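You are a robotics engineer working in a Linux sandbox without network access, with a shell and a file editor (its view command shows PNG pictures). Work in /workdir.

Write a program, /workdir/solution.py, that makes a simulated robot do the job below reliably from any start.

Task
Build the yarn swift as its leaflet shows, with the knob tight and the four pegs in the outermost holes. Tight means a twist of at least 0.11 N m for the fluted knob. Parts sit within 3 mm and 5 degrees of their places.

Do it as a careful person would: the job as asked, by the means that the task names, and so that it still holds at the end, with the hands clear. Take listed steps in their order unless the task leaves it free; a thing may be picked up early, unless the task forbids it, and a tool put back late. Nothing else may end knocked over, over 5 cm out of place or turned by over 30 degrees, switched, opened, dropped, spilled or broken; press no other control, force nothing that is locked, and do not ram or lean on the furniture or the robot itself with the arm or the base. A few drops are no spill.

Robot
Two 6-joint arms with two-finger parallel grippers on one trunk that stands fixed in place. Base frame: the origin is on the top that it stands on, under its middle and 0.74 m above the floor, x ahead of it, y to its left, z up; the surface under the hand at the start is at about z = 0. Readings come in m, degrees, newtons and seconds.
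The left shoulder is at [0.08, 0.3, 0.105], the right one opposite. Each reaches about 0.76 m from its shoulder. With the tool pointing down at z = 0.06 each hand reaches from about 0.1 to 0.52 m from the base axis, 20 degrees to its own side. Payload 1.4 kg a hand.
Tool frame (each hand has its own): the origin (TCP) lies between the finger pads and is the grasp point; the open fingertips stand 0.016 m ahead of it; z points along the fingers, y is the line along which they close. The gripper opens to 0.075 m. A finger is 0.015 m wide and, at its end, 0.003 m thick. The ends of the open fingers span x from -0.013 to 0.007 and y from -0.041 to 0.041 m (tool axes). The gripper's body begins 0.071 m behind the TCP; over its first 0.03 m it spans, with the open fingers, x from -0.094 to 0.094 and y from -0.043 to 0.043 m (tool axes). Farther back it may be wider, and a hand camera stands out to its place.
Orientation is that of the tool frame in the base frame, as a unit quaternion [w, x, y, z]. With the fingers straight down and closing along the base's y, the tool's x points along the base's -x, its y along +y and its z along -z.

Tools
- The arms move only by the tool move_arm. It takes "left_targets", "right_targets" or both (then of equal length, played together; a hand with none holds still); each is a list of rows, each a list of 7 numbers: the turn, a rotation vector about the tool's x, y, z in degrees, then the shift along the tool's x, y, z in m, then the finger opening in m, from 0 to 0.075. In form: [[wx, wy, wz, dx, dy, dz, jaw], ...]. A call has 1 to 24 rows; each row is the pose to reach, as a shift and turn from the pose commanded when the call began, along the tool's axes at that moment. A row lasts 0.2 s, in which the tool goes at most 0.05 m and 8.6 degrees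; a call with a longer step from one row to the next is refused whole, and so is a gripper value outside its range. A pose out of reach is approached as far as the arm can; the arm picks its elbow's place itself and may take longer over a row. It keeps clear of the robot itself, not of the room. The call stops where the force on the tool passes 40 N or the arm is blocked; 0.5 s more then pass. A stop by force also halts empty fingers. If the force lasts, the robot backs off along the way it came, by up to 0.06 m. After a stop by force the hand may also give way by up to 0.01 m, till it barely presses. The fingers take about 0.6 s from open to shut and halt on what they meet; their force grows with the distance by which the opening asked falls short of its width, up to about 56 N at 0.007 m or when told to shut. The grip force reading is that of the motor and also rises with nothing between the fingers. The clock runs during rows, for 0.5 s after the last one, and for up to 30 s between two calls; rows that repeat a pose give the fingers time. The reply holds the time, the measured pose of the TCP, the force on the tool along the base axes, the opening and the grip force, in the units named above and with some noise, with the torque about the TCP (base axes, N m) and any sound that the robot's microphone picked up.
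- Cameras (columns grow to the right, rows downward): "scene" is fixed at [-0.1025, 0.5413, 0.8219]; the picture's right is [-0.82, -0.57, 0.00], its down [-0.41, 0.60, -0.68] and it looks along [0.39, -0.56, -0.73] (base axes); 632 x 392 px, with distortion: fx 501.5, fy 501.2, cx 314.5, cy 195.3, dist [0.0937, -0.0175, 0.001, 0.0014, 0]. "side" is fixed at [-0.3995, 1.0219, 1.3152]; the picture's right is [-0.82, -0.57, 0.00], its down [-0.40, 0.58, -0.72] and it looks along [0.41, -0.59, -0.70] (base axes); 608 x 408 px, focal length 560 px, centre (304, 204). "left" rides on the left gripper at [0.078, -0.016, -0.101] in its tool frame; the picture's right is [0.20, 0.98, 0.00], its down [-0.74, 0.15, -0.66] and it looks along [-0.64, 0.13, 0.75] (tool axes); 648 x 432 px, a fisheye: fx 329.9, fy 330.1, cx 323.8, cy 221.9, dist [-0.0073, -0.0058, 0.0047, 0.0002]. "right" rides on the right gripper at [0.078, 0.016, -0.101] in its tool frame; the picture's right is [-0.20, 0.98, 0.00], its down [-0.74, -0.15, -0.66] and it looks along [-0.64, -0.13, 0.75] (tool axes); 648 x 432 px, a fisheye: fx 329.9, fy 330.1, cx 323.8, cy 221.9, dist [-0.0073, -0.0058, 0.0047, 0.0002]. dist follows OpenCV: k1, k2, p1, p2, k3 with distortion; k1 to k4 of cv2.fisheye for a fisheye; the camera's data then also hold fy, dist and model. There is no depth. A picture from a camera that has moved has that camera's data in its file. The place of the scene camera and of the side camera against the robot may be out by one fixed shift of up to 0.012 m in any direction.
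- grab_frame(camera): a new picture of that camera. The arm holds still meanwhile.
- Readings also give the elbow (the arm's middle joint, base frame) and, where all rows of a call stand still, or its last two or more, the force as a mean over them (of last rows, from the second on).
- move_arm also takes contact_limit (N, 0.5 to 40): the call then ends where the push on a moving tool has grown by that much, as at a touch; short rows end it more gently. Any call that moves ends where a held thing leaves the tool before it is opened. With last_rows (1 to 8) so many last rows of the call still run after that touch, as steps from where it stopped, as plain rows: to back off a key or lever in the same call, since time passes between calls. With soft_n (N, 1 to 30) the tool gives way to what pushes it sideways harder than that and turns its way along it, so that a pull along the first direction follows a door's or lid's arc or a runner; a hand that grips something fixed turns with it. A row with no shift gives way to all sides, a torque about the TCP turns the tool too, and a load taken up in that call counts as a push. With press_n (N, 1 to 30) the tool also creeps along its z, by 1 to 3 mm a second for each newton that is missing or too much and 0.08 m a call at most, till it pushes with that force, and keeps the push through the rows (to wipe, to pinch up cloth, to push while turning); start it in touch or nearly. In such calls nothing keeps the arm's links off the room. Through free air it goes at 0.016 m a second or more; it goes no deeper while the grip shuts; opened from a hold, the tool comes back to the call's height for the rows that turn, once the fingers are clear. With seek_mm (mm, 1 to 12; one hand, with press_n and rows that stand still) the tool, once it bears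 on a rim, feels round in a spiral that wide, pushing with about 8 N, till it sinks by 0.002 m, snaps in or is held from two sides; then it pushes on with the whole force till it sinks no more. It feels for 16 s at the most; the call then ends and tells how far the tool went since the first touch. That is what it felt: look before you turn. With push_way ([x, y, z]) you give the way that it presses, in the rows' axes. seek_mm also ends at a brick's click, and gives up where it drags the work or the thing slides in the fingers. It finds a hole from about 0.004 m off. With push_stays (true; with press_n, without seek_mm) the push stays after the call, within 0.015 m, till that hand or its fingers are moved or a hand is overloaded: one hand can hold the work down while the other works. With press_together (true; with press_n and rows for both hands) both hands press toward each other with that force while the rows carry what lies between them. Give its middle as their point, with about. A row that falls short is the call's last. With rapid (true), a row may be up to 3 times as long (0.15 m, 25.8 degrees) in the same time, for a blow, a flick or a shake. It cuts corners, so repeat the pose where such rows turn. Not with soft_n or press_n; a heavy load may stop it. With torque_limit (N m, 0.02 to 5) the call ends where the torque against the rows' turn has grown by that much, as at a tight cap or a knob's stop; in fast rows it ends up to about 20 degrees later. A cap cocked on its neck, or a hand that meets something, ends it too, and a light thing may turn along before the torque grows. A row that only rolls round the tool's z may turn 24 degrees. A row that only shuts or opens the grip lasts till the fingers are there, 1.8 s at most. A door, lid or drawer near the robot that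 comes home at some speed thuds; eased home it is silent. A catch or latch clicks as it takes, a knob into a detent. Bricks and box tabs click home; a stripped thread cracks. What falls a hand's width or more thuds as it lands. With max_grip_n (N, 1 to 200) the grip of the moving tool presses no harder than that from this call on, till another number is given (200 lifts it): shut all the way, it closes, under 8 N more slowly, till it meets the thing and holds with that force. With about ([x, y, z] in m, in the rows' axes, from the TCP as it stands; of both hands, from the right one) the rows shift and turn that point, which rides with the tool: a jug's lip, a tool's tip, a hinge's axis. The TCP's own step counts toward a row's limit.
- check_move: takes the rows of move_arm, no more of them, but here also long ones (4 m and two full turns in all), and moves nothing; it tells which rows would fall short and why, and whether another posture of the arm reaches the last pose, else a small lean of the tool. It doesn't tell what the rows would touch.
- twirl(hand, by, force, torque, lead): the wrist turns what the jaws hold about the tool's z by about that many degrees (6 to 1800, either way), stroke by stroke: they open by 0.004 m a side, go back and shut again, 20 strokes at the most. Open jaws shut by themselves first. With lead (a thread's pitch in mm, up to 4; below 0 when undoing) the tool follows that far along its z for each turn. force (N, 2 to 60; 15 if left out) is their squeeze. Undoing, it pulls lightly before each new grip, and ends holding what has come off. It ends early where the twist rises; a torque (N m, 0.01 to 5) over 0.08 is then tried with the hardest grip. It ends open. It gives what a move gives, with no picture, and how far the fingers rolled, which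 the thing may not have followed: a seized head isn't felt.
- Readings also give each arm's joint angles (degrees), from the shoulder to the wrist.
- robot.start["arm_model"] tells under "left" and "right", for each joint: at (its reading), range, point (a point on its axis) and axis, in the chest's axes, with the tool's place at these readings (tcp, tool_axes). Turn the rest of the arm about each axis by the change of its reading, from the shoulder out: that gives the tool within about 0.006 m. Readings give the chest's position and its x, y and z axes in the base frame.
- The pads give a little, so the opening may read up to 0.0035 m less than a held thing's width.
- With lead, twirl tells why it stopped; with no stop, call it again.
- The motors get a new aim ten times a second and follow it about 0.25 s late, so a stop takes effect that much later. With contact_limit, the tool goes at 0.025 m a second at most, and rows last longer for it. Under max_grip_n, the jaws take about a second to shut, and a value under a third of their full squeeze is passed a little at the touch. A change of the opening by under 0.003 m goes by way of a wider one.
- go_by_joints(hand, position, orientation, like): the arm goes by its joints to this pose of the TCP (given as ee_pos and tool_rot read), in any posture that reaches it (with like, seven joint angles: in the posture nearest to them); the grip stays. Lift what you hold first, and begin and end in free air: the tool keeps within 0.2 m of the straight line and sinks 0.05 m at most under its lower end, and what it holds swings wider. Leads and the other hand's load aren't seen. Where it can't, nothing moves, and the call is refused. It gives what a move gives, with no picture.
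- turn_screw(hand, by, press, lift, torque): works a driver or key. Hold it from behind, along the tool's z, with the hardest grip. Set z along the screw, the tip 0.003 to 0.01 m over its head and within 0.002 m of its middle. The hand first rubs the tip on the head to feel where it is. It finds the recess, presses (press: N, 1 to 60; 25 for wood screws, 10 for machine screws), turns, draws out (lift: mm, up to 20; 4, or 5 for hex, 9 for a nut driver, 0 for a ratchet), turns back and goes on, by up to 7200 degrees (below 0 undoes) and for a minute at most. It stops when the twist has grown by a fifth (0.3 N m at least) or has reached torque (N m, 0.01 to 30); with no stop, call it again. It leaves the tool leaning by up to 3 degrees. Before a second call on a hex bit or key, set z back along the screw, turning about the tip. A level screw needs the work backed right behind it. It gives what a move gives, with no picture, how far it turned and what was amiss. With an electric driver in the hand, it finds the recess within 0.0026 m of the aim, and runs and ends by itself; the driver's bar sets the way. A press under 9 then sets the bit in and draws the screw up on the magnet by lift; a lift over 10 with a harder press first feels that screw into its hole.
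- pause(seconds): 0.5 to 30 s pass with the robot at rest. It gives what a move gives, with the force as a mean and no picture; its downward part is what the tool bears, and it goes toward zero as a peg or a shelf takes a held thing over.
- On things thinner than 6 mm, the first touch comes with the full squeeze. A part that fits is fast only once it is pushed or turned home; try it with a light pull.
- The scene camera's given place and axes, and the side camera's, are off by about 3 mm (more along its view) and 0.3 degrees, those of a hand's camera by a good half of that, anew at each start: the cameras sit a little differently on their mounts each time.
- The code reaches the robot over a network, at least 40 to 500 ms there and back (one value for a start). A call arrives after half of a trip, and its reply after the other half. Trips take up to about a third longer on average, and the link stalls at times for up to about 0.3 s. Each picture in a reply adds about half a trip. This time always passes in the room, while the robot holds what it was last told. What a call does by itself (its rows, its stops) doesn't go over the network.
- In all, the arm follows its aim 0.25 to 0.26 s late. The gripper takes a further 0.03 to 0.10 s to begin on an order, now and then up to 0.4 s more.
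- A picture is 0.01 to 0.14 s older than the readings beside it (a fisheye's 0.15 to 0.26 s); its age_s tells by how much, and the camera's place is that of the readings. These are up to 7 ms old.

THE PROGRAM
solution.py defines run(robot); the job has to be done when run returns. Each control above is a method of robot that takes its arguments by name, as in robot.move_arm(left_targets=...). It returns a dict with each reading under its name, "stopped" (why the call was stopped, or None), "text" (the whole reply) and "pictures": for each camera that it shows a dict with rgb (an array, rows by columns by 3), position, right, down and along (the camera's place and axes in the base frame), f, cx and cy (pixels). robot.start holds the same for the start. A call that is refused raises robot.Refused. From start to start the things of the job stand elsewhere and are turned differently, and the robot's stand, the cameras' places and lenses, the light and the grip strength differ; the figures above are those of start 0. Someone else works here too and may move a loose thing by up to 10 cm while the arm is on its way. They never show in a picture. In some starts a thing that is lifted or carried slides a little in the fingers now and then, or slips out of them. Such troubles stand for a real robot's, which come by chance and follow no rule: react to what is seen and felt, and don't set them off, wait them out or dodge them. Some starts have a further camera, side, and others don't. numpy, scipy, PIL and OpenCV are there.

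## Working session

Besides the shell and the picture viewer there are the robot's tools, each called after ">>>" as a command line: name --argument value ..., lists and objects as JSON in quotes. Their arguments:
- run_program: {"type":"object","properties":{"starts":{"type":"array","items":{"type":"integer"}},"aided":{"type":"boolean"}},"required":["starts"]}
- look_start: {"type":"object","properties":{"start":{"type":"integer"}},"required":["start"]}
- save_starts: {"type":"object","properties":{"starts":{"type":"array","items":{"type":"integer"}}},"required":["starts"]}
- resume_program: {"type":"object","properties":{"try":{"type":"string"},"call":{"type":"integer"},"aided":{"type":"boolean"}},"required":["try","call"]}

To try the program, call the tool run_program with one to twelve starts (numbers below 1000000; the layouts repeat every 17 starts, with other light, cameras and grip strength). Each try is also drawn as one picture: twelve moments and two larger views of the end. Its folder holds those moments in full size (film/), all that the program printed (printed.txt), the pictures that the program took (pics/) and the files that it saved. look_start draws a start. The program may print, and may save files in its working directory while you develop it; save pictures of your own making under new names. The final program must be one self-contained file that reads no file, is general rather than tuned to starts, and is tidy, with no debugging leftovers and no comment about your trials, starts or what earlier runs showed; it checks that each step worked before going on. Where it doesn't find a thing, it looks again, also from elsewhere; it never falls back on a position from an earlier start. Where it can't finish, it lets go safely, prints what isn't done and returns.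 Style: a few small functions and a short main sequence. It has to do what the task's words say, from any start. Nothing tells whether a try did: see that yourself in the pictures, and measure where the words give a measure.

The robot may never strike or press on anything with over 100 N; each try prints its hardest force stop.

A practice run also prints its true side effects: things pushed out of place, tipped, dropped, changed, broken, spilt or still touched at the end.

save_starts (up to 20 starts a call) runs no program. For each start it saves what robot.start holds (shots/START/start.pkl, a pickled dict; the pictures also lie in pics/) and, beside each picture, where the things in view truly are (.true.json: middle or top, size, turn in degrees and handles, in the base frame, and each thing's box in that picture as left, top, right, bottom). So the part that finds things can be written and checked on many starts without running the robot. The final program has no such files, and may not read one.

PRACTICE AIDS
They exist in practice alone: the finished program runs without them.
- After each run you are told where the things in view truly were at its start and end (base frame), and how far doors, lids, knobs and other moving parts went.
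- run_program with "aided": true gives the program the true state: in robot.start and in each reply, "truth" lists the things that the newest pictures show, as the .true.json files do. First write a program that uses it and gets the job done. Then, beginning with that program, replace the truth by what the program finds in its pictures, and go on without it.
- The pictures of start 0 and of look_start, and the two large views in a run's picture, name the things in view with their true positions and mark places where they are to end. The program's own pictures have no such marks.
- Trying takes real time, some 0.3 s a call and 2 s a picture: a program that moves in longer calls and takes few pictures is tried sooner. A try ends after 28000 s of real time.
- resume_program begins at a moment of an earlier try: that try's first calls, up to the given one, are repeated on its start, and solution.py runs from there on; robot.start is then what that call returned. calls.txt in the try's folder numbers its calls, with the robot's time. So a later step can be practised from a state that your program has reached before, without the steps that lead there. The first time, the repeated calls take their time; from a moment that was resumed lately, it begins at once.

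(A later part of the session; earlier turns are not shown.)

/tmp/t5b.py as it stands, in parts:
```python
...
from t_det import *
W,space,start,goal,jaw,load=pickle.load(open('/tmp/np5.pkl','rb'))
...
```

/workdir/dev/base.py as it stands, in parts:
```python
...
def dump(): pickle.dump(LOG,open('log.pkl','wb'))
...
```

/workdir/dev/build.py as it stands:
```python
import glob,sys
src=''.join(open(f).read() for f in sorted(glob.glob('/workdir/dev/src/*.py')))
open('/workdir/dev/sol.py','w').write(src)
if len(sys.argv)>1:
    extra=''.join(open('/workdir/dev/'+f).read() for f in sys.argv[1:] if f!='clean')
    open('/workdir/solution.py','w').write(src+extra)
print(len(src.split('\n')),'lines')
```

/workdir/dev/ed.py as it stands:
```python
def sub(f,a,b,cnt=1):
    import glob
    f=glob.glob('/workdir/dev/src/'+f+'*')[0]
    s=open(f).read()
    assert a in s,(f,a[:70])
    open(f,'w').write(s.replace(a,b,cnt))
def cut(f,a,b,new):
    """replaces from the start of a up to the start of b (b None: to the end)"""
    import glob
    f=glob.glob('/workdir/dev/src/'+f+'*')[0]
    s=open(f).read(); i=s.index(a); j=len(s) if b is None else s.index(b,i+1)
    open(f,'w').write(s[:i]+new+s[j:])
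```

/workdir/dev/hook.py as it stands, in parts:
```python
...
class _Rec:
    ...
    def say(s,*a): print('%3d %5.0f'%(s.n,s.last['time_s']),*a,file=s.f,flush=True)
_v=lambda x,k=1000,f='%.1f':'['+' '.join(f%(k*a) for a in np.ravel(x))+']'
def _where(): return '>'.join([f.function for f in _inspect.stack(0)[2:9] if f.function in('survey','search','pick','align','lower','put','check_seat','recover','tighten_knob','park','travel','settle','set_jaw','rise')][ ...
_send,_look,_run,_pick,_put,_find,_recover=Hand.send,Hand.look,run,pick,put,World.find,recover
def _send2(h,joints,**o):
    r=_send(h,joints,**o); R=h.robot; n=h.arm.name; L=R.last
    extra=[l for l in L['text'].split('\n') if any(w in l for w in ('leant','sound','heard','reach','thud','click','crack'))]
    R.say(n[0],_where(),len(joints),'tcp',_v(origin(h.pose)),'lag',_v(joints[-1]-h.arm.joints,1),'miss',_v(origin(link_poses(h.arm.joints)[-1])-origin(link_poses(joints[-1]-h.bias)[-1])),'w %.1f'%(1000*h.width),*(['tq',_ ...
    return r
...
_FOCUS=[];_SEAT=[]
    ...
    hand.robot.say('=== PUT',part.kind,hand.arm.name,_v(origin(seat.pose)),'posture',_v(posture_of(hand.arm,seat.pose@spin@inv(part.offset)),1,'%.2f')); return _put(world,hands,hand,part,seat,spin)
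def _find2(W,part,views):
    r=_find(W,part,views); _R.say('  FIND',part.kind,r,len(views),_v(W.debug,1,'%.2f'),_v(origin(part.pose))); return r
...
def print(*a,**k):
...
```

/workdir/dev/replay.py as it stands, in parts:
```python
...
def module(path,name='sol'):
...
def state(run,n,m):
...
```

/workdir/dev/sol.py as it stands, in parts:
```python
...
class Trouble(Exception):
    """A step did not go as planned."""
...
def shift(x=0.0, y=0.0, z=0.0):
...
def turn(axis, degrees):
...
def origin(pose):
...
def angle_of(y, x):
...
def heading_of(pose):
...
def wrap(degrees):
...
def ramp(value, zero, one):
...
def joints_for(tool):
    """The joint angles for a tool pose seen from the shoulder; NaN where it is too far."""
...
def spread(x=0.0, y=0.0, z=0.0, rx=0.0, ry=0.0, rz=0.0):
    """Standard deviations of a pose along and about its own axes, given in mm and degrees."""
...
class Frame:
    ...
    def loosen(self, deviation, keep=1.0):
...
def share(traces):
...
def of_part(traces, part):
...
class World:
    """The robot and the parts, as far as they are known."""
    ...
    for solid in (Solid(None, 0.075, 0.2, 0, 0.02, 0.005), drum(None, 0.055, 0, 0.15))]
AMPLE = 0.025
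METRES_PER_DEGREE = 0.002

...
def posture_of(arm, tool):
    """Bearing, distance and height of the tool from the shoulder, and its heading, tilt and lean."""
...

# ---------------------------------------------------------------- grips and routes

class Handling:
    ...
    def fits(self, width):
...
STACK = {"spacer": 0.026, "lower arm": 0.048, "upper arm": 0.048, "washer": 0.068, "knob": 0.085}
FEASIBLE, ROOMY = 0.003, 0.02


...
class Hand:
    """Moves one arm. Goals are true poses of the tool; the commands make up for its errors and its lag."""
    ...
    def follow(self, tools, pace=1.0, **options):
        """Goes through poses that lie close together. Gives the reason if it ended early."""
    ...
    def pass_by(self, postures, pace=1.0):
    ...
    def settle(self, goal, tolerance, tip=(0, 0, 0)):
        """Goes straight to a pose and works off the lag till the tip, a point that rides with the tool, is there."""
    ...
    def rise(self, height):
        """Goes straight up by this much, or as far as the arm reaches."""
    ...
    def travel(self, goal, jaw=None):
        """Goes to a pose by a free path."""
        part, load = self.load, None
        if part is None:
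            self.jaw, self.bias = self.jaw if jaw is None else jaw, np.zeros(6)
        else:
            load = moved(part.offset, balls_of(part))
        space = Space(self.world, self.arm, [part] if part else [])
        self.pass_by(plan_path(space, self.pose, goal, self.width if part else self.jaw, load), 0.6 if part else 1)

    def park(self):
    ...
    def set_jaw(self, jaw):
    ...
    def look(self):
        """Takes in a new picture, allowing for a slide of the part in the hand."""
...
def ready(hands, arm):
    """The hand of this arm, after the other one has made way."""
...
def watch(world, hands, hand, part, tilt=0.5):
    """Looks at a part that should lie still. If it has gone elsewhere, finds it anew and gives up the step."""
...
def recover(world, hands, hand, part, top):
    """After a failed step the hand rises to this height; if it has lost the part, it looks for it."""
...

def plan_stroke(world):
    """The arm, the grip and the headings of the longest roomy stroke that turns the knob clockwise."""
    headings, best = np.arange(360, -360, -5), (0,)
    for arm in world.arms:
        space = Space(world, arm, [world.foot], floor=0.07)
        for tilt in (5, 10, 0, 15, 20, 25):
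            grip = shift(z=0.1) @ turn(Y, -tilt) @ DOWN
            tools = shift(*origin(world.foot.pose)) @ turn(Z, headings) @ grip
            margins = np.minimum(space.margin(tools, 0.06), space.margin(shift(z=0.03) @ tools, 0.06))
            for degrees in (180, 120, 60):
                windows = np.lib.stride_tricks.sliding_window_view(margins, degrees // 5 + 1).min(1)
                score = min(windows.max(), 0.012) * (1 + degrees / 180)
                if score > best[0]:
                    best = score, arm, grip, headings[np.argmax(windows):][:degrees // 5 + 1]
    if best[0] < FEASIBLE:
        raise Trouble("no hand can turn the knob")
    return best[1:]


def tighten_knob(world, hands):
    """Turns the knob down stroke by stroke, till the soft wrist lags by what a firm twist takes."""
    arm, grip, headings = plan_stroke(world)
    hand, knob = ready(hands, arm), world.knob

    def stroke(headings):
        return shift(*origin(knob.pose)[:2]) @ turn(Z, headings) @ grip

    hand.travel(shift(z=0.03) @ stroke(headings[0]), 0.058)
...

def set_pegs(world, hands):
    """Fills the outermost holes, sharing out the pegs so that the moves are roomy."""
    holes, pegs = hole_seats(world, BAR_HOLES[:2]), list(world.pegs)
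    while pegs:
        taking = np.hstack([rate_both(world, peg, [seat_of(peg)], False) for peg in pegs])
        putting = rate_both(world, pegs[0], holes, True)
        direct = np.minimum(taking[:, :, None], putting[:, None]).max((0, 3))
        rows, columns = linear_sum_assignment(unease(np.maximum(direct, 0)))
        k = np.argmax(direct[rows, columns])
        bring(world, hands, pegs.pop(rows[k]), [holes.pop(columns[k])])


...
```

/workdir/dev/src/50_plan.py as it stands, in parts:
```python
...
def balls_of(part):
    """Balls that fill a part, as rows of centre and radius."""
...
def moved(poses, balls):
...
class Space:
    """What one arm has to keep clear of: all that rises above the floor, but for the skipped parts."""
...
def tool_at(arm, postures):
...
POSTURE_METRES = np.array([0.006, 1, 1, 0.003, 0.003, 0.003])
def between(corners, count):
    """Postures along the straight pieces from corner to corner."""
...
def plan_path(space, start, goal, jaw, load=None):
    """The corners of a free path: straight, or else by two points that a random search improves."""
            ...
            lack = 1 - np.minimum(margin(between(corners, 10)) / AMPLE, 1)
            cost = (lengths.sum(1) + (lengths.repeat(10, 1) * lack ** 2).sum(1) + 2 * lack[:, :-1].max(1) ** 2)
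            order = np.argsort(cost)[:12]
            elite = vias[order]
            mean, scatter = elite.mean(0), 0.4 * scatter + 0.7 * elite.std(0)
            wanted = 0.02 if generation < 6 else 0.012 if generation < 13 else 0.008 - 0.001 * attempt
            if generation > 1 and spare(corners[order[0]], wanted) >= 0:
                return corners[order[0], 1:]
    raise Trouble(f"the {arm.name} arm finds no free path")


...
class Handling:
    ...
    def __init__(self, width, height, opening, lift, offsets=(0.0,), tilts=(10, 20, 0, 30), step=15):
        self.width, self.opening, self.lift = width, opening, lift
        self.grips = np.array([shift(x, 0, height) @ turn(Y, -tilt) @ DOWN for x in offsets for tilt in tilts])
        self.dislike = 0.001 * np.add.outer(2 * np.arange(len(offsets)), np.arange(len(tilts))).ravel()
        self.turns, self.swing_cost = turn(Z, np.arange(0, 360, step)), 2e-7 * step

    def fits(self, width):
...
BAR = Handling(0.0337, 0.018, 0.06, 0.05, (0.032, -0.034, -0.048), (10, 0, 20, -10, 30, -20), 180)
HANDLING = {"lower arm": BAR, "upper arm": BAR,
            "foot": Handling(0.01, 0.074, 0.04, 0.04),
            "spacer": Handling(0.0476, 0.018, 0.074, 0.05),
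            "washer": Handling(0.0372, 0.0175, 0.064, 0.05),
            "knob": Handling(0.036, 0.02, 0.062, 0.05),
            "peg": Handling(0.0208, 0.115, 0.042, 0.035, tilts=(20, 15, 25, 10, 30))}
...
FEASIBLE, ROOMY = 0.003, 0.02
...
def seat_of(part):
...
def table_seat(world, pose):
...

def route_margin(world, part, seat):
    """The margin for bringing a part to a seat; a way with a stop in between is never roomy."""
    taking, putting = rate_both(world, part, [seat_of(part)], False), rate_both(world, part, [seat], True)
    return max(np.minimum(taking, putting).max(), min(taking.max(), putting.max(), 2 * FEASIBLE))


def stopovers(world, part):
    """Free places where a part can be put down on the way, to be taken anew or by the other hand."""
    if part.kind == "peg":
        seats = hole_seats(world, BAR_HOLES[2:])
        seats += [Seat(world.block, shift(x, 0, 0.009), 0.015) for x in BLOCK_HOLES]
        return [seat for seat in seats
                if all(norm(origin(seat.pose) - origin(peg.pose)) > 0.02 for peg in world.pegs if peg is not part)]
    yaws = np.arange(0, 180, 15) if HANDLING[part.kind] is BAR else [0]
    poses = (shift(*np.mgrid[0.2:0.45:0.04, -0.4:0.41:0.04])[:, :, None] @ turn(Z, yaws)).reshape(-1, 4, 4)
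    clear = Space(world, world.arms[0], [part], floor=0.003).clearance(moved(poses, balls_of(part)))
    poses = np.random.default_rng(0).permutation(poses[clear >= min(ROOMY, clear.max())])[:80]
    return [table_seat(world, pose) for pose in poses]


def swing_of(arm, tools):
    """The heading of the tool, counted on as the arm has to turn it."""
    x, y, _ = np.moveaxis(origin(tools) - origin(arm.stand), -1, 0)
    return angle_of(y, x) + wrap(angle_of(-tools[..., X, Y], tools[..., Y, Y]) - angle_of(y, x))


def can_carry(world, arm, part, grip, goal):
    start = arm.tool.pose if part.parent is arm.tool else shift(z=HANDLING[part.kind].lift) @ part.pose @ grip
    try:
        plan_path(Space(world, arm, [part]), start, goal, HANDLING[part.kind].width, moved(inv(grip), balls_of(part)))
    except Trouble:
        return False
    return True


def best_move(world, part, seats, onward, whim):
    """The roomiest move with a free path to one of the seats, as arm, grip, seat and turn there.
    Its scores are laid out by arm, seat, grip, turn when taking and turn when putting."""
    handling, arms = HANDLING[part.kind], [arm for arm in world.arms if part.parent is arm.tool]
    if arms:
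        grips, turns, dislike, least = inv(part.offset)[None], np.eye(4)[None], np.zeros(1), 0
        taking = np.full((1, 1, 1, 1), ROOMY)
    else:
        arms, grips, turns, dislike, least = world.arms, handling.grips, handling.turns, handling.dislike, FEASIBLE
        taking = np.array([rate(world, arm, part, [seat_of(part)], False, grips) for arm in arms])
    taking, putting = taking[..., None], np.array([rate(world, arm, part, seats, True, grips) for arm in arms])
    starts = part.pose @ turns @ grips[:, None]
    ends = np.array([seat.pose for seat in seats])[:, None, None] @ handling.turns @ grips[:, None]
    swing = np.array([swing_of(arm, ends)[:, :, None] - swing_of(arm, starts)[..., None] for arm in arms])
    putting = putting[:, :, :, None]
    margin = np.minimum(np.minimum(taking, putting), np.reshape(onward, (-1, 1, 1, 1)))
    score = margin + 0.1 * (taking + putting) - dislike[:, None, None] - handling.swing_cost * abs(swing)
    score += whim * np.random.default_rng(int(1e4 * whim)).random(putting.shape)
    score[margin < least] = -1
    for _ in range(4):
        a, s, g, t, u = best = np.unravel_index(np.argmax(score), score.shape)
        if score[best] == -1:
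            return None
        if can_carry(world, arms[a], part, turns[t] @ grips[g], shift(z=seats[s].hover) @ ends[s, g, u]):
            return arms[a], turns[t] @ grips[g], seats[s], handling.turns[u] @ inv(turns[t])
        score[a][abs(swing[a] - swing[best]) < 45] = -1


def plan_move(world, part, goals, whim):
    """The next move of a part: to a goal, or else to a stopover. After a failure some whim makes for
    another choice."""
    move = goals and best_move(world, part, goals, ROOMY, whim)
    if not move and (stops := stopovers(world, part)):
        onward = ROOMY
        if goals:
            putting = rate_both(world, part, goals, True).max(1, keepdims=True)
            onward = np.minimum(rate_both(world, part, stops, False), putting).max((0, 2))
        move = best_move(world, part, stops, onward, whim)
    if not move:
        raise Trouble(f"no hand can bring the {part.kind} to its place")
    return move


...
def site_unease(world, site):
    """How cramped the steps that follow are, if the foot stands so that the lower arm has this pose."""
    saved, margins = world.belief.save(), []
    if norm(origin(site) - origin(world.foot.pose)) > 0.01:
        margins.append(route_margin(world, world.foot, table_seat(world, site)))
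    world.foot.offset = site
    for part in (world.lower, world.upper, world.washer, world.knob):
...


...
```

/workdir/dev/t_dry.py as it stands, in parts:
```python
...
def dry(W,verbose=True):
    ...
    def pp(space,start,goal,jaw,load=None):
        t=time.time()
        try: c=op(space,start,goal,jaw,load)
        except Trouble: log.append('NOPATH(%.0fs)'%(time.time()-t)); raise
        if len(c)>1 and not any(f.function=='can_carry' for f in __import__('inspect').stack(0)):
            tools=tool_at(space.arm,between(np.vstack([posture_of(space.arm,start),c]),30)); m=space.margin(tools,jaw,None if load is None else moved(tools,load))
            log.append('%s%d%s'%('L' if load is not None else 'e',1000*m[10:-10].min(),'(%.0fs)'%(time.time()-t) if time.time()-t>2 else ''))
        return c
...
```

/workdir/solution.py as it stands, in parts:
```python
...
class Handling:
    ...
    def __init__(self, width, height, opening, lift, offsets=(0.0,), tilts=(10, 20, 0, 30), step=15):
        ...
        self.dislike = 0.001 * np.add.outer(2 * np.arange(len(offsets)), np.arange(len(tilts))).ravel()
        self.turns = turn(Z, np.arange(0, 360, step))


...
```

```bash
cd /workdir/dev; export OMP_NUM_THREADS=1 OPENBLAS_NUM_THREADS=1; python - <<'EOF'
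from ed import *
cut('50','def route_margin(','def stopovers(','''def swing_of(arm, tools):
    """The heading of the tool, counted on as the arm has to turn it."""
    x, y, _ = np.moveaxis(origin(tools) - origin(arm.stand), -1, 0)
    return angle_of(y, x) + wrap(angle_of(-tools[..., X, Y], tools[..., Y, Y]) - angle_of(y, x))


class Moves:
    """All ways to take a part to some seats, laid out by arm, seat, grip, turn in taking and turn in putting."""

    def __init__(self, world, part, seats):
        self.world, self.part, self.seats, self.handling = world, part, seats, HANDLING[part.kind]
        self.arms = [arm for arm in world.arms if part.parent is arm.tool]
        if self.arms:
            self.grips, self.turns, self.least = inv(part.offset)[None], np.eye(4)[None], 0
            self.taking = np.full((1, 1, 1, 1, 1), ROOMY)
        else:
            self.arms, self.grips, self.turns, self.least = world.arms, self.handling.grips, self.handling.turns, FEASIBLE
            self.taking = self.rate([seat_of(part)], False)[..., None]
        self.putting = self.rate(seats, True)[:, :, :, None]
        starts = part.pose @ self.turns @ self.grips[:, None]
        self.ends = np.array([seat.pose for seat in seats])[:, None, None] @ self.handling.turns @ self.grips[:, None]
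        self.swing = np.array([swing_of(arm, self.ends)[:, :, None] - swing_of(arm, starts)[..., None]
                               for arm in self.arms])
        self.margin = np.minimum(self.taking, self.putting)
        if self.handling is BAR:
            self.margin = np.minimum(self.margin, ROOMY * ramp(abs(self.swing), 220, 100))

    def rate(self, seats, loaded):
        return np.array([rate(self.world, arm, self.part, seats, loaded, self.grips) for arm in self.arms])

    def roominess(self):
        """The best margin. A way with a stop in between is never roomy, least of all for a long part."""
        with_a_stop = min(self.taking.max(), self.putting.max(), 0.002 if self.handling is BAR else 0.006)
        return max(self.margin.max(), with_a_stop)

    def best(self, onward, whim):
        """The roomiest move that has a free path, as arm, grip, seat and turn there."""
        margin = np.minimum(self.margin, np.reshape(onward, (-1, 1, 1, 1)))
        score = margin + 0.1 * (self.taking + self.putting) - 5e-6 * abs(self.swing)
        score -= self.handling.dislike[:len(self.grips), None, None]
        score += whim * np.random.default_rng(int(1e4 * whim)).random(self.putting.shape)
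        score[margin < self.least] = -1
        for _ in range(4):
            a, s, g, t, u = best = np.unravel_index(np.argmax(score), score.shape)
            grip, seat = self.turns[t] @ self.grips[g], self.seats[s]
            if score[best] > -1 and self.has_path(self.arms[a], grip, shift(z=seat.hover) @ self.ends[s, g, u]):
                return self.arms[a], grip, seat, self.handling.turns[u] @ inv(self.turns[t])
            score[a][abs(self.swing[a] - self.swing[best]) < 45] = -1

    def has_path(self, arm, grip, goal):
        start = shift(z=self.handling.lift * (self.part.parent is not arm.tool)) @ self.part.pose @ grip
        load = moved(inv(grip), balls_of(self.part))
        return plan_path(Space(self.world, arm, [self.part]), start, goal, self.handling.width, load) is not None


''')
s=open('src/50_plan.py').read()
i=s.rindex('def swing_of('); j=s.index('def plan_move(')
open('src/50_plan.py','w').write(s[:i]+s[j:])
sub('50','move = goals and best_move(world, part, goals, ROOMY, whim)','move = goals and Moves(world, part, goals).best(ROOMY, whim)')
sub('50','move = best_move(world, part, stops, onward, whim)','move = Moves(world, part, stops).best(onward, whim)')
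sub('50','route_margin(world, world.foot, table_seat(world, site))','Moves(world, world.foot, [table_seat(world, site)]).roominess()')
sub('50','route_margin(world, part, seat)','Moves(world, part, [seat]).roominess()')
sub('50','''        self.turns, self.swing_cost = turn(Z, np.arange(0, 360, step)), 2e-7 * step
''','''        self.turns = turn(Z, np.arange(0, 360, step))
''')
sub('50','''    raise Trouble(f"the {arm.name} arm finds no free path")
''','''    return None
''')
sub('60','''        self.pass_by(plan_path(space, self.pose, goal, self.width if part else self.jaw, load), 0.6 if part else 1)
''','''        path = plan_path(space, self.pose, goal, self.width if part else self.jaw, load)
        if path is None:
            raise Trouble(f"the {self.arm.name} arm finds no free path")
        self.pass_by(path, 0.6 if part else 1)
''')
s=open('t_dry.py').read()
s=s.replace("""        try: c=op(space,start,goal,jaw,load)
        except Trouble: log.append('NOPATH(%.0fs)'%(time.time()-t)); raise
""","""        c=op(space,start,goal,jaw,load)
        if c is None: log.append('NOPATH(%.0fs)'%(time.time()-t)); return c
""").replace("'can_carry'","'has_path'")
open('t_dry.py','w').write(s)
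EOF
python build.py; (timeout 570 python t_dry.py "[5,4,0,1,2,3,6,7,8]" > /tmp/d1.txt 2>&1 &); timeout 570 python t_dry.py "range(9,17)" > /tmp/d2.txt 2>&1; sleep 40; cat /tmp/d1.txt /tmp/d2.txt | sed 's/ e2[0-9]//g; s/ L2[0-9]//g' | cut -c1-200
```

```text
1627 lines
5 e16 | R:spa | R:foo NOPATH(15s) FAILED no hand can bring the lower arm to its place calls 27 rows 141 t 24
4 | L:spa | L:low | L:upp | L:was | R:kno | L:kno | stroke l 180 tilt 4 | L:peg | L:peg | L:peg | L:peg calls 133 rows 862 t 43
0 | R:spa | L:low | R:upp | R:was | R:kno | stroke r 180 tilt 4 | R:peg | R:peg | L:peg | R:peg calls 127 rows 894 t 24
1 | R:spa | R:foo | R:low L18(2s) | R:upp | R:was | R:kno | stroke r 180 tilt 4 | R:peg | R:peg | R:peg | R:peg L18 calls 134 rows 862 t 37
2 | R:spa | R:foo | L:low | R:upp | R:was | R:kno | stroke r 180 tilt 4 | L:peg | L:peg | R:peg | R:peg calls 136 rows 883 t 45
3 | R:spa | R:foo | L:low | R:upp | L:was | L:kno | stroke l 120 tilt 25 | L:peg | L:peg | L:peg | R:peg calls 136 rows 895 t 33
6 | L:spa | R:foo(2s) | L:low | R:upp | R:was | L:kno | stroke l 120 tilt 25 | L:peg | L:peg | L:peg | L:peg | R:peg calls 145 rows 933 t 47
7 | R:spa | L:low | R:upp | R:was | R:kno | stroke l 180 tilt 4 | L:peg | L:peg | L:peg | R:peg calls 125 rows 874 t 45
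8 | R:spa | L:low | R:upp | R:was | R:kno | stroke r 180 tilt 4 | L:peg | R:peg | L:peg | R:peg calls 127 rows 885 t 19
9 | L:spa | L:foo | L:low | L:upp | L:was | L:kno | stroke l 180 tilt 4 | L:peg L19 | L:peg | L:peg | L:peg calls 131 rows 766 t 25
10 | R:spa | R:foo(2s) | L:low | R:upp | L:was | R:kno | stroke l 120 tilt 25 | L:peg | L:peg | L:peg | L:peg | R:peg calls 147 rows 973 t 40
11 | R:spa | R:foo(3s) | L:low | R:upp | R:was | R:kno | stroke l 180 tilt 4 | L:peg | L:peg | L:peg | R:peg calls 140 rows 938 t 34
12 | R:spa | R:foo | L:low | R:upp | R:was | R:kno | stroke r 180 tilt 4 | L:peg | L:peg | L:peg | R:peg calls 137 rows 907 t 46
13 | R:spa | R:foo | R:low | R:upp | R:was | R:kno | stroke r 180 tilt 4 | R:peg | R:peg | R:peg | R:peg calls 130 rows 751 t 44
14 | R:spa | R:low(2s) | R:upp | R:was | R:kno | stroke r 180 tilt 4 | R:peg | R:peg | R:peg | R:peg calls 120 rows 745 t 29
15 | L:spa | L:low(2s) | R:upp | L:was | L:kno | stroke l 180 tilt 4 | L:peg | L:peg | L:peg | L:peg calls 123 rows 825 t 30
16 | R:spa | R:foo | L:low | R:upp | R:was | R:kno | stroke r 180 tilt 4 | L:peg | R:peg | L:peg | R:peg calls 139 rows 960 t 40
```

```bash
cd /workdir/dev; export OMP_NUM_THREADS=1 OPENBLAS_NUM_THREADS=1; cat > /tmp/t5.py <<'EOF'
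import sys; sys.path.insert(0,'/workdir/dev')
from t_dry import *
np.set_printoptions(precision=0,suppress=True,linewidth=220)
W=pickle.load(open('/tmp/w5.pkl','rb'))
osu=sol.site_unease
def su(world,site):
    r=osu(world,site); print(origin(site)[:2]*1000,int(heading_of(site)),np.array(world.margins)*1000,round(r,2)); return r
sol.site_unease=su
op=sol.plan_path
def pp(space,start,goal,jaw,load=None):
    c=op(space,start,goal,jaw,load)
    if c is None:
        pickle.dump((W,space,start,goal,jaw,load),open('/tmp/np5.pkl','wb')); print(posture_of(space.arm,start)*[1,1e3,1e3,1,1,1],posture_of(space.arm,goal)*[1,1e3,1e3,1,1,1],space.arm.name,origin(W.foot.pose)*1000); sys.exit()
    return c
sol.plan_path=pp
print(dry(W))
EOF
python /tmp/t5.py | tail -40; python /tmp/t5b.py
```

```text
[246. -30.] 65 [20. 15. 14. 13. 20. 20. 17.  5. 20.] 0.54
[246. -30.] 155 [20.  2. 16. 13. 20.  5. 20. 17. 20.] 1.24
[276. -45.] 0 [20.  2. 20. 20. 20.  6.  9. 20. 20.] 1.25
[276. -45.] 90 [20.  2. 20. 20. 20. 20. 20.  9.  6.] 1.25
[261. -60.] 59 [20. 17. 19. 14. 20. 20. 11. 15. 20.] 0.13
[261. -60.] 150 [20.  2. 20. 14. 20. 15. 20. 11. 20.] 0.86
[246. -60.] 50 [20. 16.  2. 20. 11. 20.  6. 20. 20.] 1.16
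[246. -60.] 140 [20.  2. 20. 20. 11. 20. 20.  6. 20.] 1.15
[261. -75.] 5 [20.  2. 20. 19. 20. 20. 20. 20. 20.] 0.73
[261. -75.] 95 [20.  2. 20. 19. 20. 20. 20. 20. 20.] 0.73
[261. -45.] 0 [20.  2. 16. 20. 20. 20. -4. 20. 20.] 2.47
[261. -45.] 90 [20.  2. 20. 20. 20. 20. 20. -4. 20.] 2.46
[291. -45.] 80 [20.  2. 20. 15. 20. 20. 20. 15. 17.] 0.76
[291. -45.] 170 [20.  2. 15. 15. 20. 15. 17. 20. 20.] 0.78
[216. -30.] 59 [15. 17. 17. 20. 20. 20.  7.  4. 20.] 0.78
[216. -30.] 150 [15.  2. 20. 20. 20.  4. 20.  7. 20.] 1.5
[276. -60.] 59 [20. 16. 14. 13. 20. 20. 14. 20. 20.] 0.09
[-21. 109.  68.  66. -20.  -0.] [-55. 405. 124. 115. -20.   0.] left [276. -60.   0.]
[-0.0101  0.017 ]
```

View /tmp/s.png

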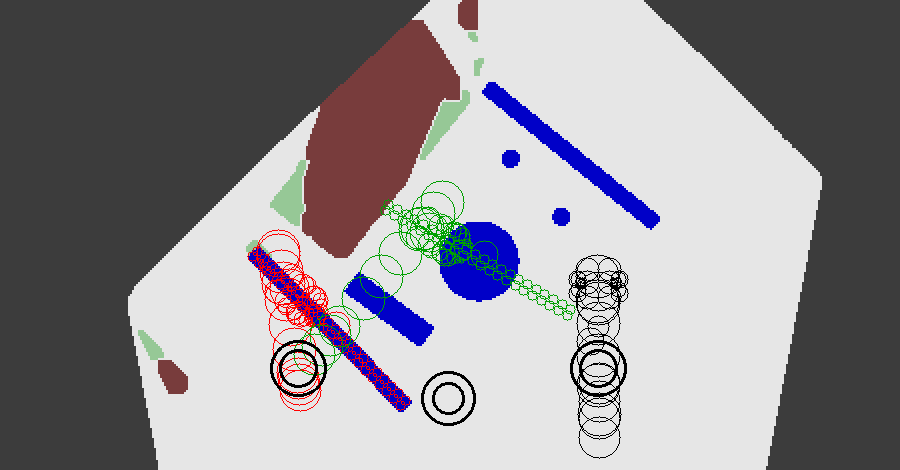

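```bash
cd /workdir; ls shots/5/pics; python - <<'EOF'
import json,cv2,numpy as np
t=json.load(open([f for f in __import__('glob').glob('shots/5/pics/*scene*.true.json')][0]))
for x in (t if isinstance(t,list) else t.get('things',t)):
    print({k:v for k,v in x.items() if k in('name','centre','size','yaw','tilt')})
im=cv2.imread(__import__('glob').glob('shots/5/pics/*scene.png')[0]); cv2.imwrite('/tmp/s.png',cv2.resize(im,None,fx=2,fy=2,interpolation=cv2.INTER_CUBIC))
EOF
```

```text
000_left.json
000_left.png
000_left.true.json
000_right.json
000_right.png
000_right.true.json
000_scene.json
000_scene.png
000_scene.true.json
000_side.json
000_side.png
000_side.true.json
{'name': 'swift foot', 'centre': [0.261, -0.03, 0.045], 'size': [0.16, 0.16, 0.09], 'yaw': -18.0, 'tilt': 0}
{'name': 'thick spacer', 'centre': [0.415, -0.093, 0.011], 'size': [0.048, 0.048, 0.022], 'yaw': 52.0, 'tilt': 0}
{'name': 'nylon washer', 'centre': [0.483, -0.123, 0.004], 'size': [0.038, 0.038, 0.008], 'yaw': 105.0, 'tilt': 0}
{'name': 'lower swift arm', 'centre': [0.139, 0.237, 0.01], 'size': [0.44, 0.034, 0.02], 'yaw': 45.0, 'tilt': 0}
{'name': 'upper swift arm', 'centre': [0.488, -0.244, 0.01], 'size': [0.44, 0.034, 0.02], 'yaw': 51.0, 'tilt': 0}
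{'name': 'swift peg', 'centre': [0.138, 0.065, 0.072], 'size': [0.021, 0.021, 0.125], 'yaw': -36.0, 'tilt': 0}
{'name': 'swift peg', 'centre': [0.165, 0.101, 0.072], 'size': [0.021, 0.021, 0.125], 'yaw': -36.0, 'tilt': 0}
{'name': 'swift peg', 'centre': [0.192, 0.137, 0.072], 'size': [0.021, 0.021, 0.125], 'yaw': -36.0, 'tilt': 0}
{'name': 'swift peg', 'centre': [0.218, 0.173, 0.072], 'size': [0.021, 0.021, 0.125], 'yaw': -36.0, 'tilt': 0}
{'name': 'fluted knob', 'centre': [0.365, -0.225, 0.013], 'size': [0.036, 0.036, 0.026], 'yaw': 35.0, 'tilt': 0}
{'name': 'leaflet', 'centre': [0.492, 0.157, 0.133], 'size': [0.42, 0.193, 0.265], 'yaw': -38.0, 'tilt': 0}
{'name': 'peg block', 'centre': [0.178, 0.119, 0.012], 'size': [0.05, 0.19, 0.024], 'yaw': -36.0, 'tilt': 0}
{'name': 'tulip bloom', 'centre': [0.0, 0.354, 0.02], 'size': [0.034, 0.034, 0.04], 'yaw': -45.0, 'tilt': 0}
{'name': 'tulip bloom', 'centre': [-0.018, 0.442, 0.02], 'size': [0.034, 0.034, 0.04], 'yaw': -45.0, 'tilt': 0}
{'name': 'tulip bloom', 'centre': [-0.071, 0.283, 0.02], 'size': [0.034, 0.034, 0.04], 'yaw': -45.0, 'tilt': 0}
{'name': 'tulip bloom', 'centre': [-0.088, 0.371, 0.02], 'size': [0.034, 0.034, 0.04], 'yaw': -45.0, 'tilt': 0}
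```

View /tmp/s.png

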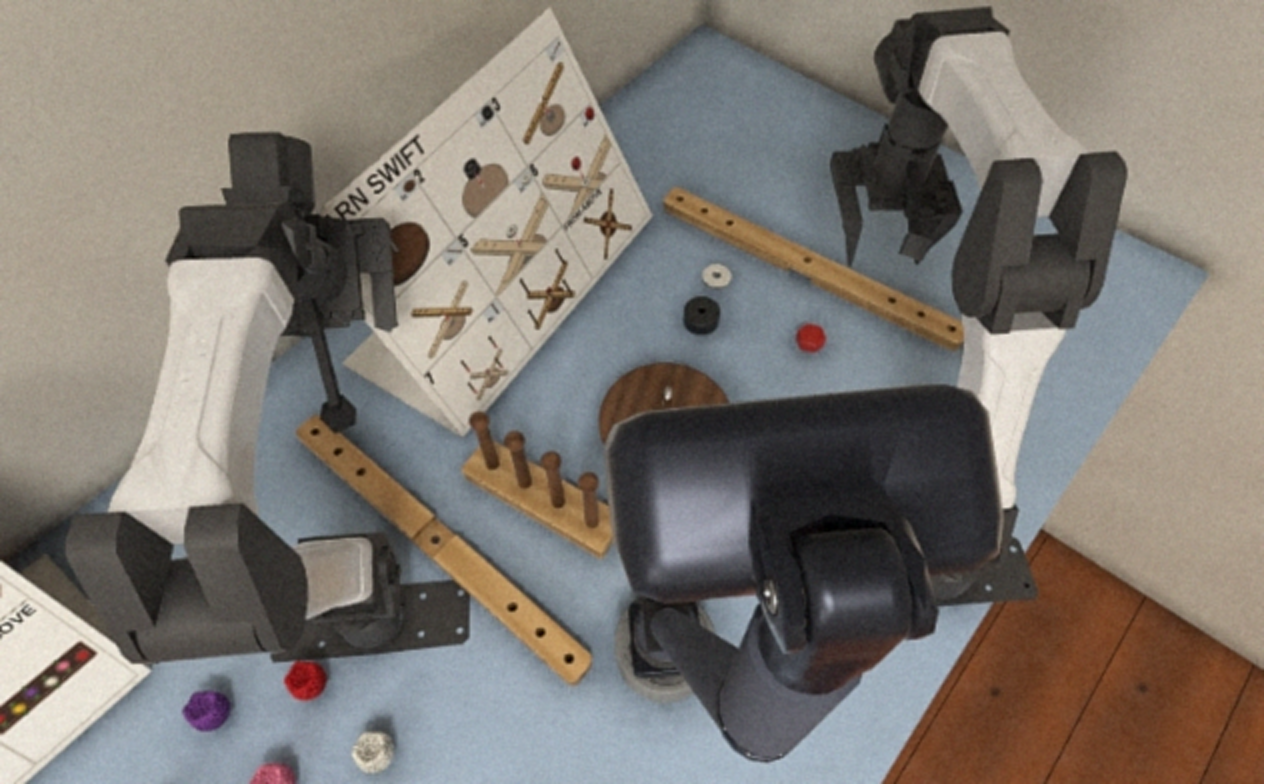

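```bash
cd /workdir; python - <<'EOF'
import json,cv2,numpy as np
c=json.load(open('shots/5/pics/000_scene.json'))
K=np.array([[c['f'],0,c['cx']],[0,c.get('fy',c['f']),c['cy']],[0,0,1]]); R=np.array([c['right'],c['down'],c['along']]).T
for n,(u,v),z in (('plate fr',(468,583),0.01),('plate br',(468,641),0.0),('plate bl',(272,660),0.0),('Rplate',(1036,598),0.0),('Rplate f',(1016,510),0.0),('bar mid',(434,539),0.01),('bar hole',(569,658),0.02),('leaf corner',(463,436),0),('leaf r',(653,215),0),('leaf top r',(551,8),0.265),('leaf back',(344,362),0)):
    x=cv2.undistortPoints(np.array([[[u/2-0.25,v/2-0.25]]]),K,np.array(c['dist']))[0,0]; d=R@[*x,1]; p=np.array(c['position']); print(n,(p+d*(z-p[2])/d[2]).round(3))
print(c['position'])
EOF
```

```text
plate fr [0.101 0.2   0.01 ]
plate br [0.042 0.2   0.   ]
plate bl [0.044 0.398 0.   ]
Rplate [ 0.038 -0.402  0.   ]
Rplate f [ 0.138 -0.415  0.   ]
bar mid [0.154 0.238 0.01 ]
bar hole [0.01  0.095 0.02 ]
leaf corner [0.287 0.21  0.   ]
leaf r [ 0.624 -0.055  0.   ]
leaf top r [0.713 0.065 0.265]
leaf back [ 0.408  0.361 -0.   ]
[-0.2098, 0.0528, 0.887]
```

```bash
cd /workdir/dev; export OMP_NUM_THREADS=1 OPENBLAS_NUM_THREADS=1; cp src/50_plan.py /tmp/50_cem.py; cp /tmp/np5.pkl /tmp/np5_keep.pkl; cat > /tmp/rrt.py <<'EOF'
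class Passage:
    """The search for a free path between two poses: a tree grows from each end till the two meet."""

    def __init__(self, space, start, goal, jaw, load):
        self.space, self.jaw, self.load = space, jaw, load
        self.ends = np.array([posture_of(space.arm, start), posture_of(space.arm, goal)])
        self.at_ends, self.random = self.margin(self.ends), np.random.default_rng(0)

    def margin(self, postures):
        tools = tool_at(self.space.arm, postures)
        return self.space.margin(tools, self.jaw, None if self.load is None else moved(tools, self.load))

    def advance(self, starts, goals, wanted, longest=9.0):
        """How far each straight piece keeps the wanted margin, as a share. Near a cramped end less is wanted."""
        lengths = norm((goals - starts) * POSTURE_METRES, axis=1)
        counts = np.int32(lengths / 0.012) + 1
        piece, step = np.nonzero(np.arange(counts.max()) < np.minimum(counts, longest / 0.012)[:, None])
        shares = (step + 1) / counts[piece]
        postures = starts[piece] + shares[:, None] * (goals - starts)[piece]
        from_ends = norm((postures[:, None] - self.ends) * POSTURE_METRES, axis=2)
        blocked = self.margin(postures) < np.minimum((self.at_ends - 0.002 + 0.1 * from_ends).min(1), wanted)
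        reached = np.minimum(longest / 0.012 // 1 / counts, 1)
        np.minimum.at(reached, piece[blocked], (step / counts[piece])[blocked])
        return reached

    def grow(self, tree, aims, wanted, longest):
        """Extends a tree, a list of paths from its end, toward the aims. Gives the new paths."""
        tips = np.array([path[-1] for path in tree])
        nearest = norm((aims[:, None] - tips) * POSTURE_METRES, axis=2).argmin(1)
        shares = self.advance(tips[nearest], aims, wanted, longest)
        paths = [tree[k] + [aim + (1 - share) * (tips[k] - aim)] for k, aim, share in zip(nearest, aims, shares)]
        tree += [path for path, share in zip(paths, shares) if share > 0]
        return paths, shares

    def search(self, wanted, rounds):
        trees = [[[end]] for end in self.ends]
        low, high = [self.ends[:, 0].min() - 40, 0.1, 0.05, -120, -10, -20], [self.ends[:, 0].max() + 40, 0.55, 0.34, 120, 45, 20]
        for k in range(rounds):
            own = self.ends[k % 2]
            aims = own + (self.random.uniform(low, high, (40, 6)) - own) * self.random.random((40, 6)) ** 0.5
            paths, _ = self.grow(trees[k % 2], aims, wanted, 0.15)
            others, shares = self.grow(trees[1 - k % 2], np.array([path[-1] for path in paths]), wanted, 0.6)
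            found = [np.array(path + other[-2::-1]) for path, other, share in zip(paths, others, shares) if share == 1]
            if found:
                return min(found, key=length_of)[::1 - 2 * (k % 2)]

    def shorten(self, corners, wanted):
        for _ in range(5):
            path = np.vstack([corners[:1], between(corners, 4)])
            first, last = np.sort(self.random.integers(len(path), size=(2, 30)), 0)
            free = self.advance(path[first], path[last], wanted) == 1
            kept = np.arange(len(path)) % 4 == 0
            cuts = [np.vstack([path[:i][kept[:i]], path[[i, j]], path[j + 1:][kept[j + 1:]]])
                    for i, j in zip(first[free], last[free])]
            corners = min([corners] + cuts, key=lambda cut: length_of(cut) + 0.01 * len(cut))
        return corners


def length_of(corners):
    return norm(np.diff(corners, axis=0) * POSTURE_METRES, axis=1).sum()


def plan_path(space, start, goal, jaw, load=None):
    """The corners of a free path, as roomy as one is found; None if there is none."""
    passage = Passage(space, start, goal, jaw, load)
    if passage.advance(passage.ends[:1], passage.ends[1:], ROOMY) == 1:
        return passage.ends[1:]
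    for wanted, rounds in ((ROOMY, 20), (0.013, 40), (0.007, 160)):
        corners = passage.search(wanted, rounds)
        if corners is not None:
            return passage.shorten(corners, wanted)[1:]
    return None
EOF
cat > /tmp/t6.py <<'EOF'
import sys; sys.path.insert(0,'/workdir/dev')
from t_dry import *
np.set_printoptions(precision=0,suppress=True,linewidth=220)
exec(open('/tmp/rrt.py').read(),sol.__dict__)
W,space,start,goal,jaw,load=pickle.load(open('/tmp/np5_keep.pkl','rb'))
t=time.time(); c=sol.plan_path(space,start,goal,jaw,load); print(time.time()-t)
if c is not None:
    print(c*[1,1e3,1e3,1,1,1]); tools=tool_at(space.arm,between(np.vstack([posture_of(space.arm,start),c]),6)); print(1000*space.margin(tools,jaw,moved(tools,load)))
EOF
python /tmp/t6.py
```

```text
14.672899723052979
[[-38. 126.  65.  62. -12.  -6.]
 [-46. 128.  92.  73.  -3.  -3.]
 [-60. 163. 158.  84.  -6. -14.]
 [-60. 165. 158.  84.  -6. -14.]
 [-73. 337. 199.  35.  23.  -1.]
 [-71. 342. 198.  36.  22.  -2.]
 [-54. 374. 186.  38.  15.  -8.]
 [-54. 374. 186.  38.  15.  -8.]
 [-51. 340. 149.  79.  11.  -3.]
 [-51. 344. 150.  80.   9.  -3.]
 [-52. 351. 121. 101. -14.  -1.]
 [-52. 359. 120. 105. -19.  -1.]
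 [-55. 405. 124. 115. -20.   0.]]
[-7. -4. -5. -1.  3.  4.  2.  4.  7.  7.  6.  5.  8. 12. 12. 10.  8.  7.  7.  7.  7.  8.  8.  8. 10. 11. 10.  8. 14. 11. 11. 10. 10.  9.  9.  9.  8.  8. 11. 14. 12. 11. 11. 11. 11. 11. 11. 11. 13. 13. 12. 11. 10.  8.
  9.  9.  9.  8.  8.  8.  7.  7.  8. 10. 13. 13. 13. 10. 10. 10.  8.  8. 11. 17. 15. 14. 15. 17.]
```

```bash
cd /workdir/dev; export OMP_NUM_THREADS=1 OPENBLAS_NUM_THREADS=1; python - <<'EOF'
from ed import *
r=open('/tmp/rrt.py').read()
r=r.replace('''        low, high = [self.ends[:, 0].min() - 40, 0.1, 0.05, -120, -10, -20], [self.ends[:, 0].max() + 40, 0.55, 0.34, 120, 45, 20]
''','''        low = [self.ends[:, 0].min() - 40, 0.1, 0.05, -120, -10, -20]
        high = [self.ends[:, 0].max() + 40, 0.55, 0.34, 120, 45, 20]
''').replace('''"""The corners of a free path, as roomy as one is found; None if there is none."""''','''"""The corners of a free path and its margin, as roomy as one is found; None if there is none."""''')
r=r.replace("        return passage.ends[1:]\n","        return passage.ends[1:], ROOMY\n").replace("wanted)[1:]\n","wanted)[1:], wanted\n")
cut('50','def plan_path(','# ---------------------------------------------------------------- grips',r+'\n\n')
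sub('50','FEASIBLE, ROOMY = 0.003, 0.02\n','')
sub('50','AMPLE = 0.025\n','FEASIBLE, ROOMY, AMPLE = 0.003, 0.02, 0.025\n')
sub('60','''        self.pass_by(path, 0.6 if part else 1)
''','''        corners, margin = path
        self.pass_by(corners, (0.6 if part else 1) * margin / ROOMY)
''')
s=open('t_dry.py').read()
s=s.replace("""        if len(c)>1 and""","""        r=c; c=c[0]
        if len(c)>1 and""").replace("""        return c
    sol.plan_path""","""        return r
    sol.plan_path""").replace("log.append('%s%d%s'%('L' if load is not None else 'e',1000*m[10:-10].min(),","log.append('%s%d/%d%s'%('L' if load is not None else 'e',1000*r[1],len(c),")
open('t_dry.py','w').write(s)
EOF
python build.py; (timeout 570 python t_dry.py "[5,4,0,1,2,3,6,7,8]" > /tmp/d1.txt 2>&1 &); timeout 570 python t_dry.py "range(9,17)" > /tmp/d2.txt 2>&1; sleep 45; cat /tmp/d1.txt /tmp/d2.txt | sed 's/ e20\/[1-3] / /g; s/ L20\/[1-3] / /g; s/| //g; s/ tilt//' | cut -c1-220
```

```text
1661 lines
5 R:spa R:foo L:low e20/4 L7/13(15s) R:upp R:was R:kno stroke r 180 4 R:peg L20/4 L:peg e20/4 R:peg R:peg calls 137 rows 933 t 62
4 L:spa L:low L:upp L:was L20/4 R:kno L:kno stroke l 180 4 L:peg L:peg L:peg L20/5 L:peg calls 132 rows 787 t 29
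0 R:spa L:low L20/6 R:upp L20/4 R:was R:kno stroke r 180 4 R:peg R:peg L:peg R:peg L20/5 calls 124 rows 809 t 11
1 R:spa R:foo R:low L20/6 R:upp R:was R:kno stroke r 180 4 R:peg R:peg L20/5 R:peg R:peg L20/4 calls 131 rows 753 t 24
2 R:spa R:foo L:low L20/4 R:upp R:was R:kno stroke r 180 4 L:peg L:peg R:peg R:peg calls 133 rows 803 t 34
3 R:spa R:foo L:low L20/6 R:upp L20/4 L:was L:kno stroke l 120 25 L:peg L:peg L:peg R:peg L20/4 calls 134 rows 813 t 19
9 L:spa L:foo L:low e20/4 L20/5 L:upp L:was L:kno stroke l 180 4 L:peg L:peg L:peg L20/6 L:peg calls 128 rows 679 t 9
10 R:spa R:foo L:low L20/6 R:upp L:was e20/6 L20/4 R:kno stroke l 120 25 L:peg L:peg L20/5 L:peg L20/4 L:peg R:peg calls 148 rows 907 t 26
11 R:spa R:foo L:low L20/5 R:upp R:was R:kno stroke l 180 4 L:peg L20/4 L:peg L:peg e20/4 L20/5 R:peg calls 137 rows 893 t 16
12 R:spa R:foo L:low L20/4 R:upp R:was R:kno stroke r 180 4 e20/4 L:peg L:peg L:peg R:peg calls 134 rows 813 t 29
13 R:spa R:foo R:low L20/4 R:upp R:was R:kno stroke r 180 4 R:peg R:peg R:peg L20/5 R:peg calls 130 rows 692 t 32
14 R:spa R:low R:upp R:was R:kno stroke r 180 4 R:peg L20/5 R:peg L20/7 R:peg R:peg calls 118 rows 679 t 12
15 L:spa L:low L20/4 R:upp L20/6 L:was L:kno stroke l 180 4 L:peg L:peg L13/9 L:peg e13/2 L:peg calls 124 rows 766 t 18
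16 R:spa R:foo L:low L20/7 R:upp L20/5 R:was e20/4 R:kno stroke r 180 4 L:peg R:peg L:peg L20/4 R:peg calls 136 rows 887 t 28
```

```bash
cd /workdir/dev; export OMP_NUM_THREADS=1 OPENBLAS_NUM_THREADS=1; tail -3 /tmp/d1.txt | sed 's/ e20\/[1-3] / /g; s/ L20\/[1-3] / /g; s/| //g; s/ tilt//' | cut -c1-220; python - <<'EOF'
from ed import *
cut('70','def tighten_knob(','def set_pegs(','''def turn_knob(world, hands, hand, grip, headings):
    """One stroke and back. Gives the twist at its end, as told by the lag of the soft wrist."""
    def tools(headings):
        return shift(*origin(world.knob.pose)[:2]) @ turn(Z, headings) @ grip

    def heading():
        return headings[0] + 20 - (headings[0] + 20 - heading_of(hand.pose @ inv(grip))) % 360

    watch(world, hands, hand, world.knob)
    hand.settle(tools(headings[0]), 0.0015)
    hand.set_jaw(0.0)
    if not HANDLING["knob"].fits(hand.width):
        raise Trouble("the knob is not in the hand")
    begin = heading()
    if hand.follow(tools(headings), 0.8, torque_limit=0.2):
        hand.follow(tools([heading() - 5]), 0.3)
    twist, turned = (hand.command - hand.bias - hand.arm.joints)[5] / WRIST_GIVE, heading() - begin
    world.knob.offset = world.knob.offset @ turn(Z, turned) @ shift(z=PITCH * turned / 360)
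    world.knob.loosen(spread(0.1, 0.1, 0.5, 0, 0, 10))
    hand.set_jaw(KNOB_OPENING)
    if twist < FIRM_TWIST:
        hand.follow(tools(np.r_[heading(), headings[headings > heading()][::-1]]))
    return twist


def tighten_knob(world, hands):
    """Turns the knob down stroke by stroke, till it sits on the washer and takes a firm twist."""
    for _ in range(5):
        arm, grip, headings = plan_stroke(world)
        hand = ready(hands, arm)
        try:
            hand.travel(shift(*origin(world.knob.pose)[:2], 0.03) @ turn(Z, headings[0]) @ grip, KNOB_OPENING)
            for _ in range(3000 // (headings[0] - headings[-1])):
                if turn_knob(world, hands, hand, grip, headings) >= FIRM_TWIST:
                    hand.rise(0.03)
                    watch(world, hands, hand, world.knob)
                    if origin(world.knob.offset)[Z] > KNOB_SEATED + 0.003:
                        raise Trouble("the knob sticks before it is down")
                    return
        except Trouble as trouble:
            print(f"{trouble}; trying again")
            recover(world, hands, hand, world.knob, 0.13)
    raise Trouble("the knob does not get tight")


''')
sub('70','''def plan_stroke(''','''PITCH, KNOB_SEATED, KNOB_OPENING = 0.00125, 0.0775, 0.058
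WRIST_GIVE, FIRM_TWIST = 5.7, 0.3  # degrees for each N m, and N m


def plan_stroke(''')
s=open('hook.py').read()
s=s.replace("'tighten_knob','park'","'tighten_knob','turn_knob','park'").replace("if 'tighten' in _where()","if 'knob' in _where()")
s=s.replace("def _find2","_turn_knob=turn_knob\ndef turn_knob(world,*a):\n    _FOCUS[:]=[world.knob,world.foot,world.lower]; r=_turn_knob(world,*a); _R.say('  TWIST %.2f knob z %.1f'%(r,1000*origin(world.knob.offset)[2])); return r\ndef _find2")
open('hook.py','w').write(s)
EOF
python build.py hook.py; cp ../solution.py versions/v02.py; python -m pyflakes ../solution.py 2>/dev/null | head; python - <<'EOF'
import sys; sys.path.insert(0,'/workdir/dev')
from replay import *
m=module('sol.py')
st,log=pickle.load(open('../runs/019_start48/log.pkl','rb'))
# sign of the J6 lag for a clockwise stroke
T=[m.shift(0.3,0,0.1)@m.turn(2,h)@m.DOWN for h in (0,-10)]
print([m.joints_for(t)[5].round(1) for t in T])
for n in (70,76,82,98,128,156,162):
    W,v,rgb,truth=state('../runs/019_start48',n,m); h=m.Hand(None,W,v.arm); h.snap=lambda:v; h.view=v
    import time; t=time.time(); m.World.debug=None; h.look(); p=h.load
    print(n,p.kind,W.debug,round(m.share(m.of_part(h.traces,p)),2),(1000*m.origin(p.offset)).round(1),round(time.time()-t,1))
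EOF
```

```text
6 L:spa R:foo e20/2 L:low L20/4 R:upp R:was L:kno stroke l 120 25 L:peg L:peg L:peg L:peg R:peg calls 144 rows 877 t 41
7 R:spa L:low R:upp L20/4 R:was R:kno stroke l 180 4 L:peg L:peg L:peg R:peg calls 123 rows 775 t 39
8 R:spa L:low R:upp L20/4 R:was R:kno stroke r 180 4 L:peg L20/4 R:peg L:peg L20/4 R:peg calls 123 rows 794 t 11
1675 lines
[np.float64(0.0), np.float64(8.7)]
70 lower arm (45, np.float64(0.6196183157104272)) 0.66 [-13.8   0.7  36.6] 8.3
76 lower arm (45, np.float64(0.6466081410939595)) 0.66 [-15.9   2.7  34.6] 9.0
82 lower arm (45, np.float64(0.628199080918165)) 0.65 [-14.1   1.   36.1] 7.4
98 lower arm (45, np.float64(0.705382505559674)) 0.71 [-18.2   0.5  33.4] 8.5
128 upper arm (0, np.float64(0.9895286195286195)) 0.89 [35.2  0.8  8.6] 0.7
156 washer (0, np.float64(1.0039076614252258)) 0.93 [-0.8  0.9 14.4] 2.0
162 washer (0, np.float64(1.027661425225828)) 0.95 [-0.7  0.7 14.5] 1.9
```

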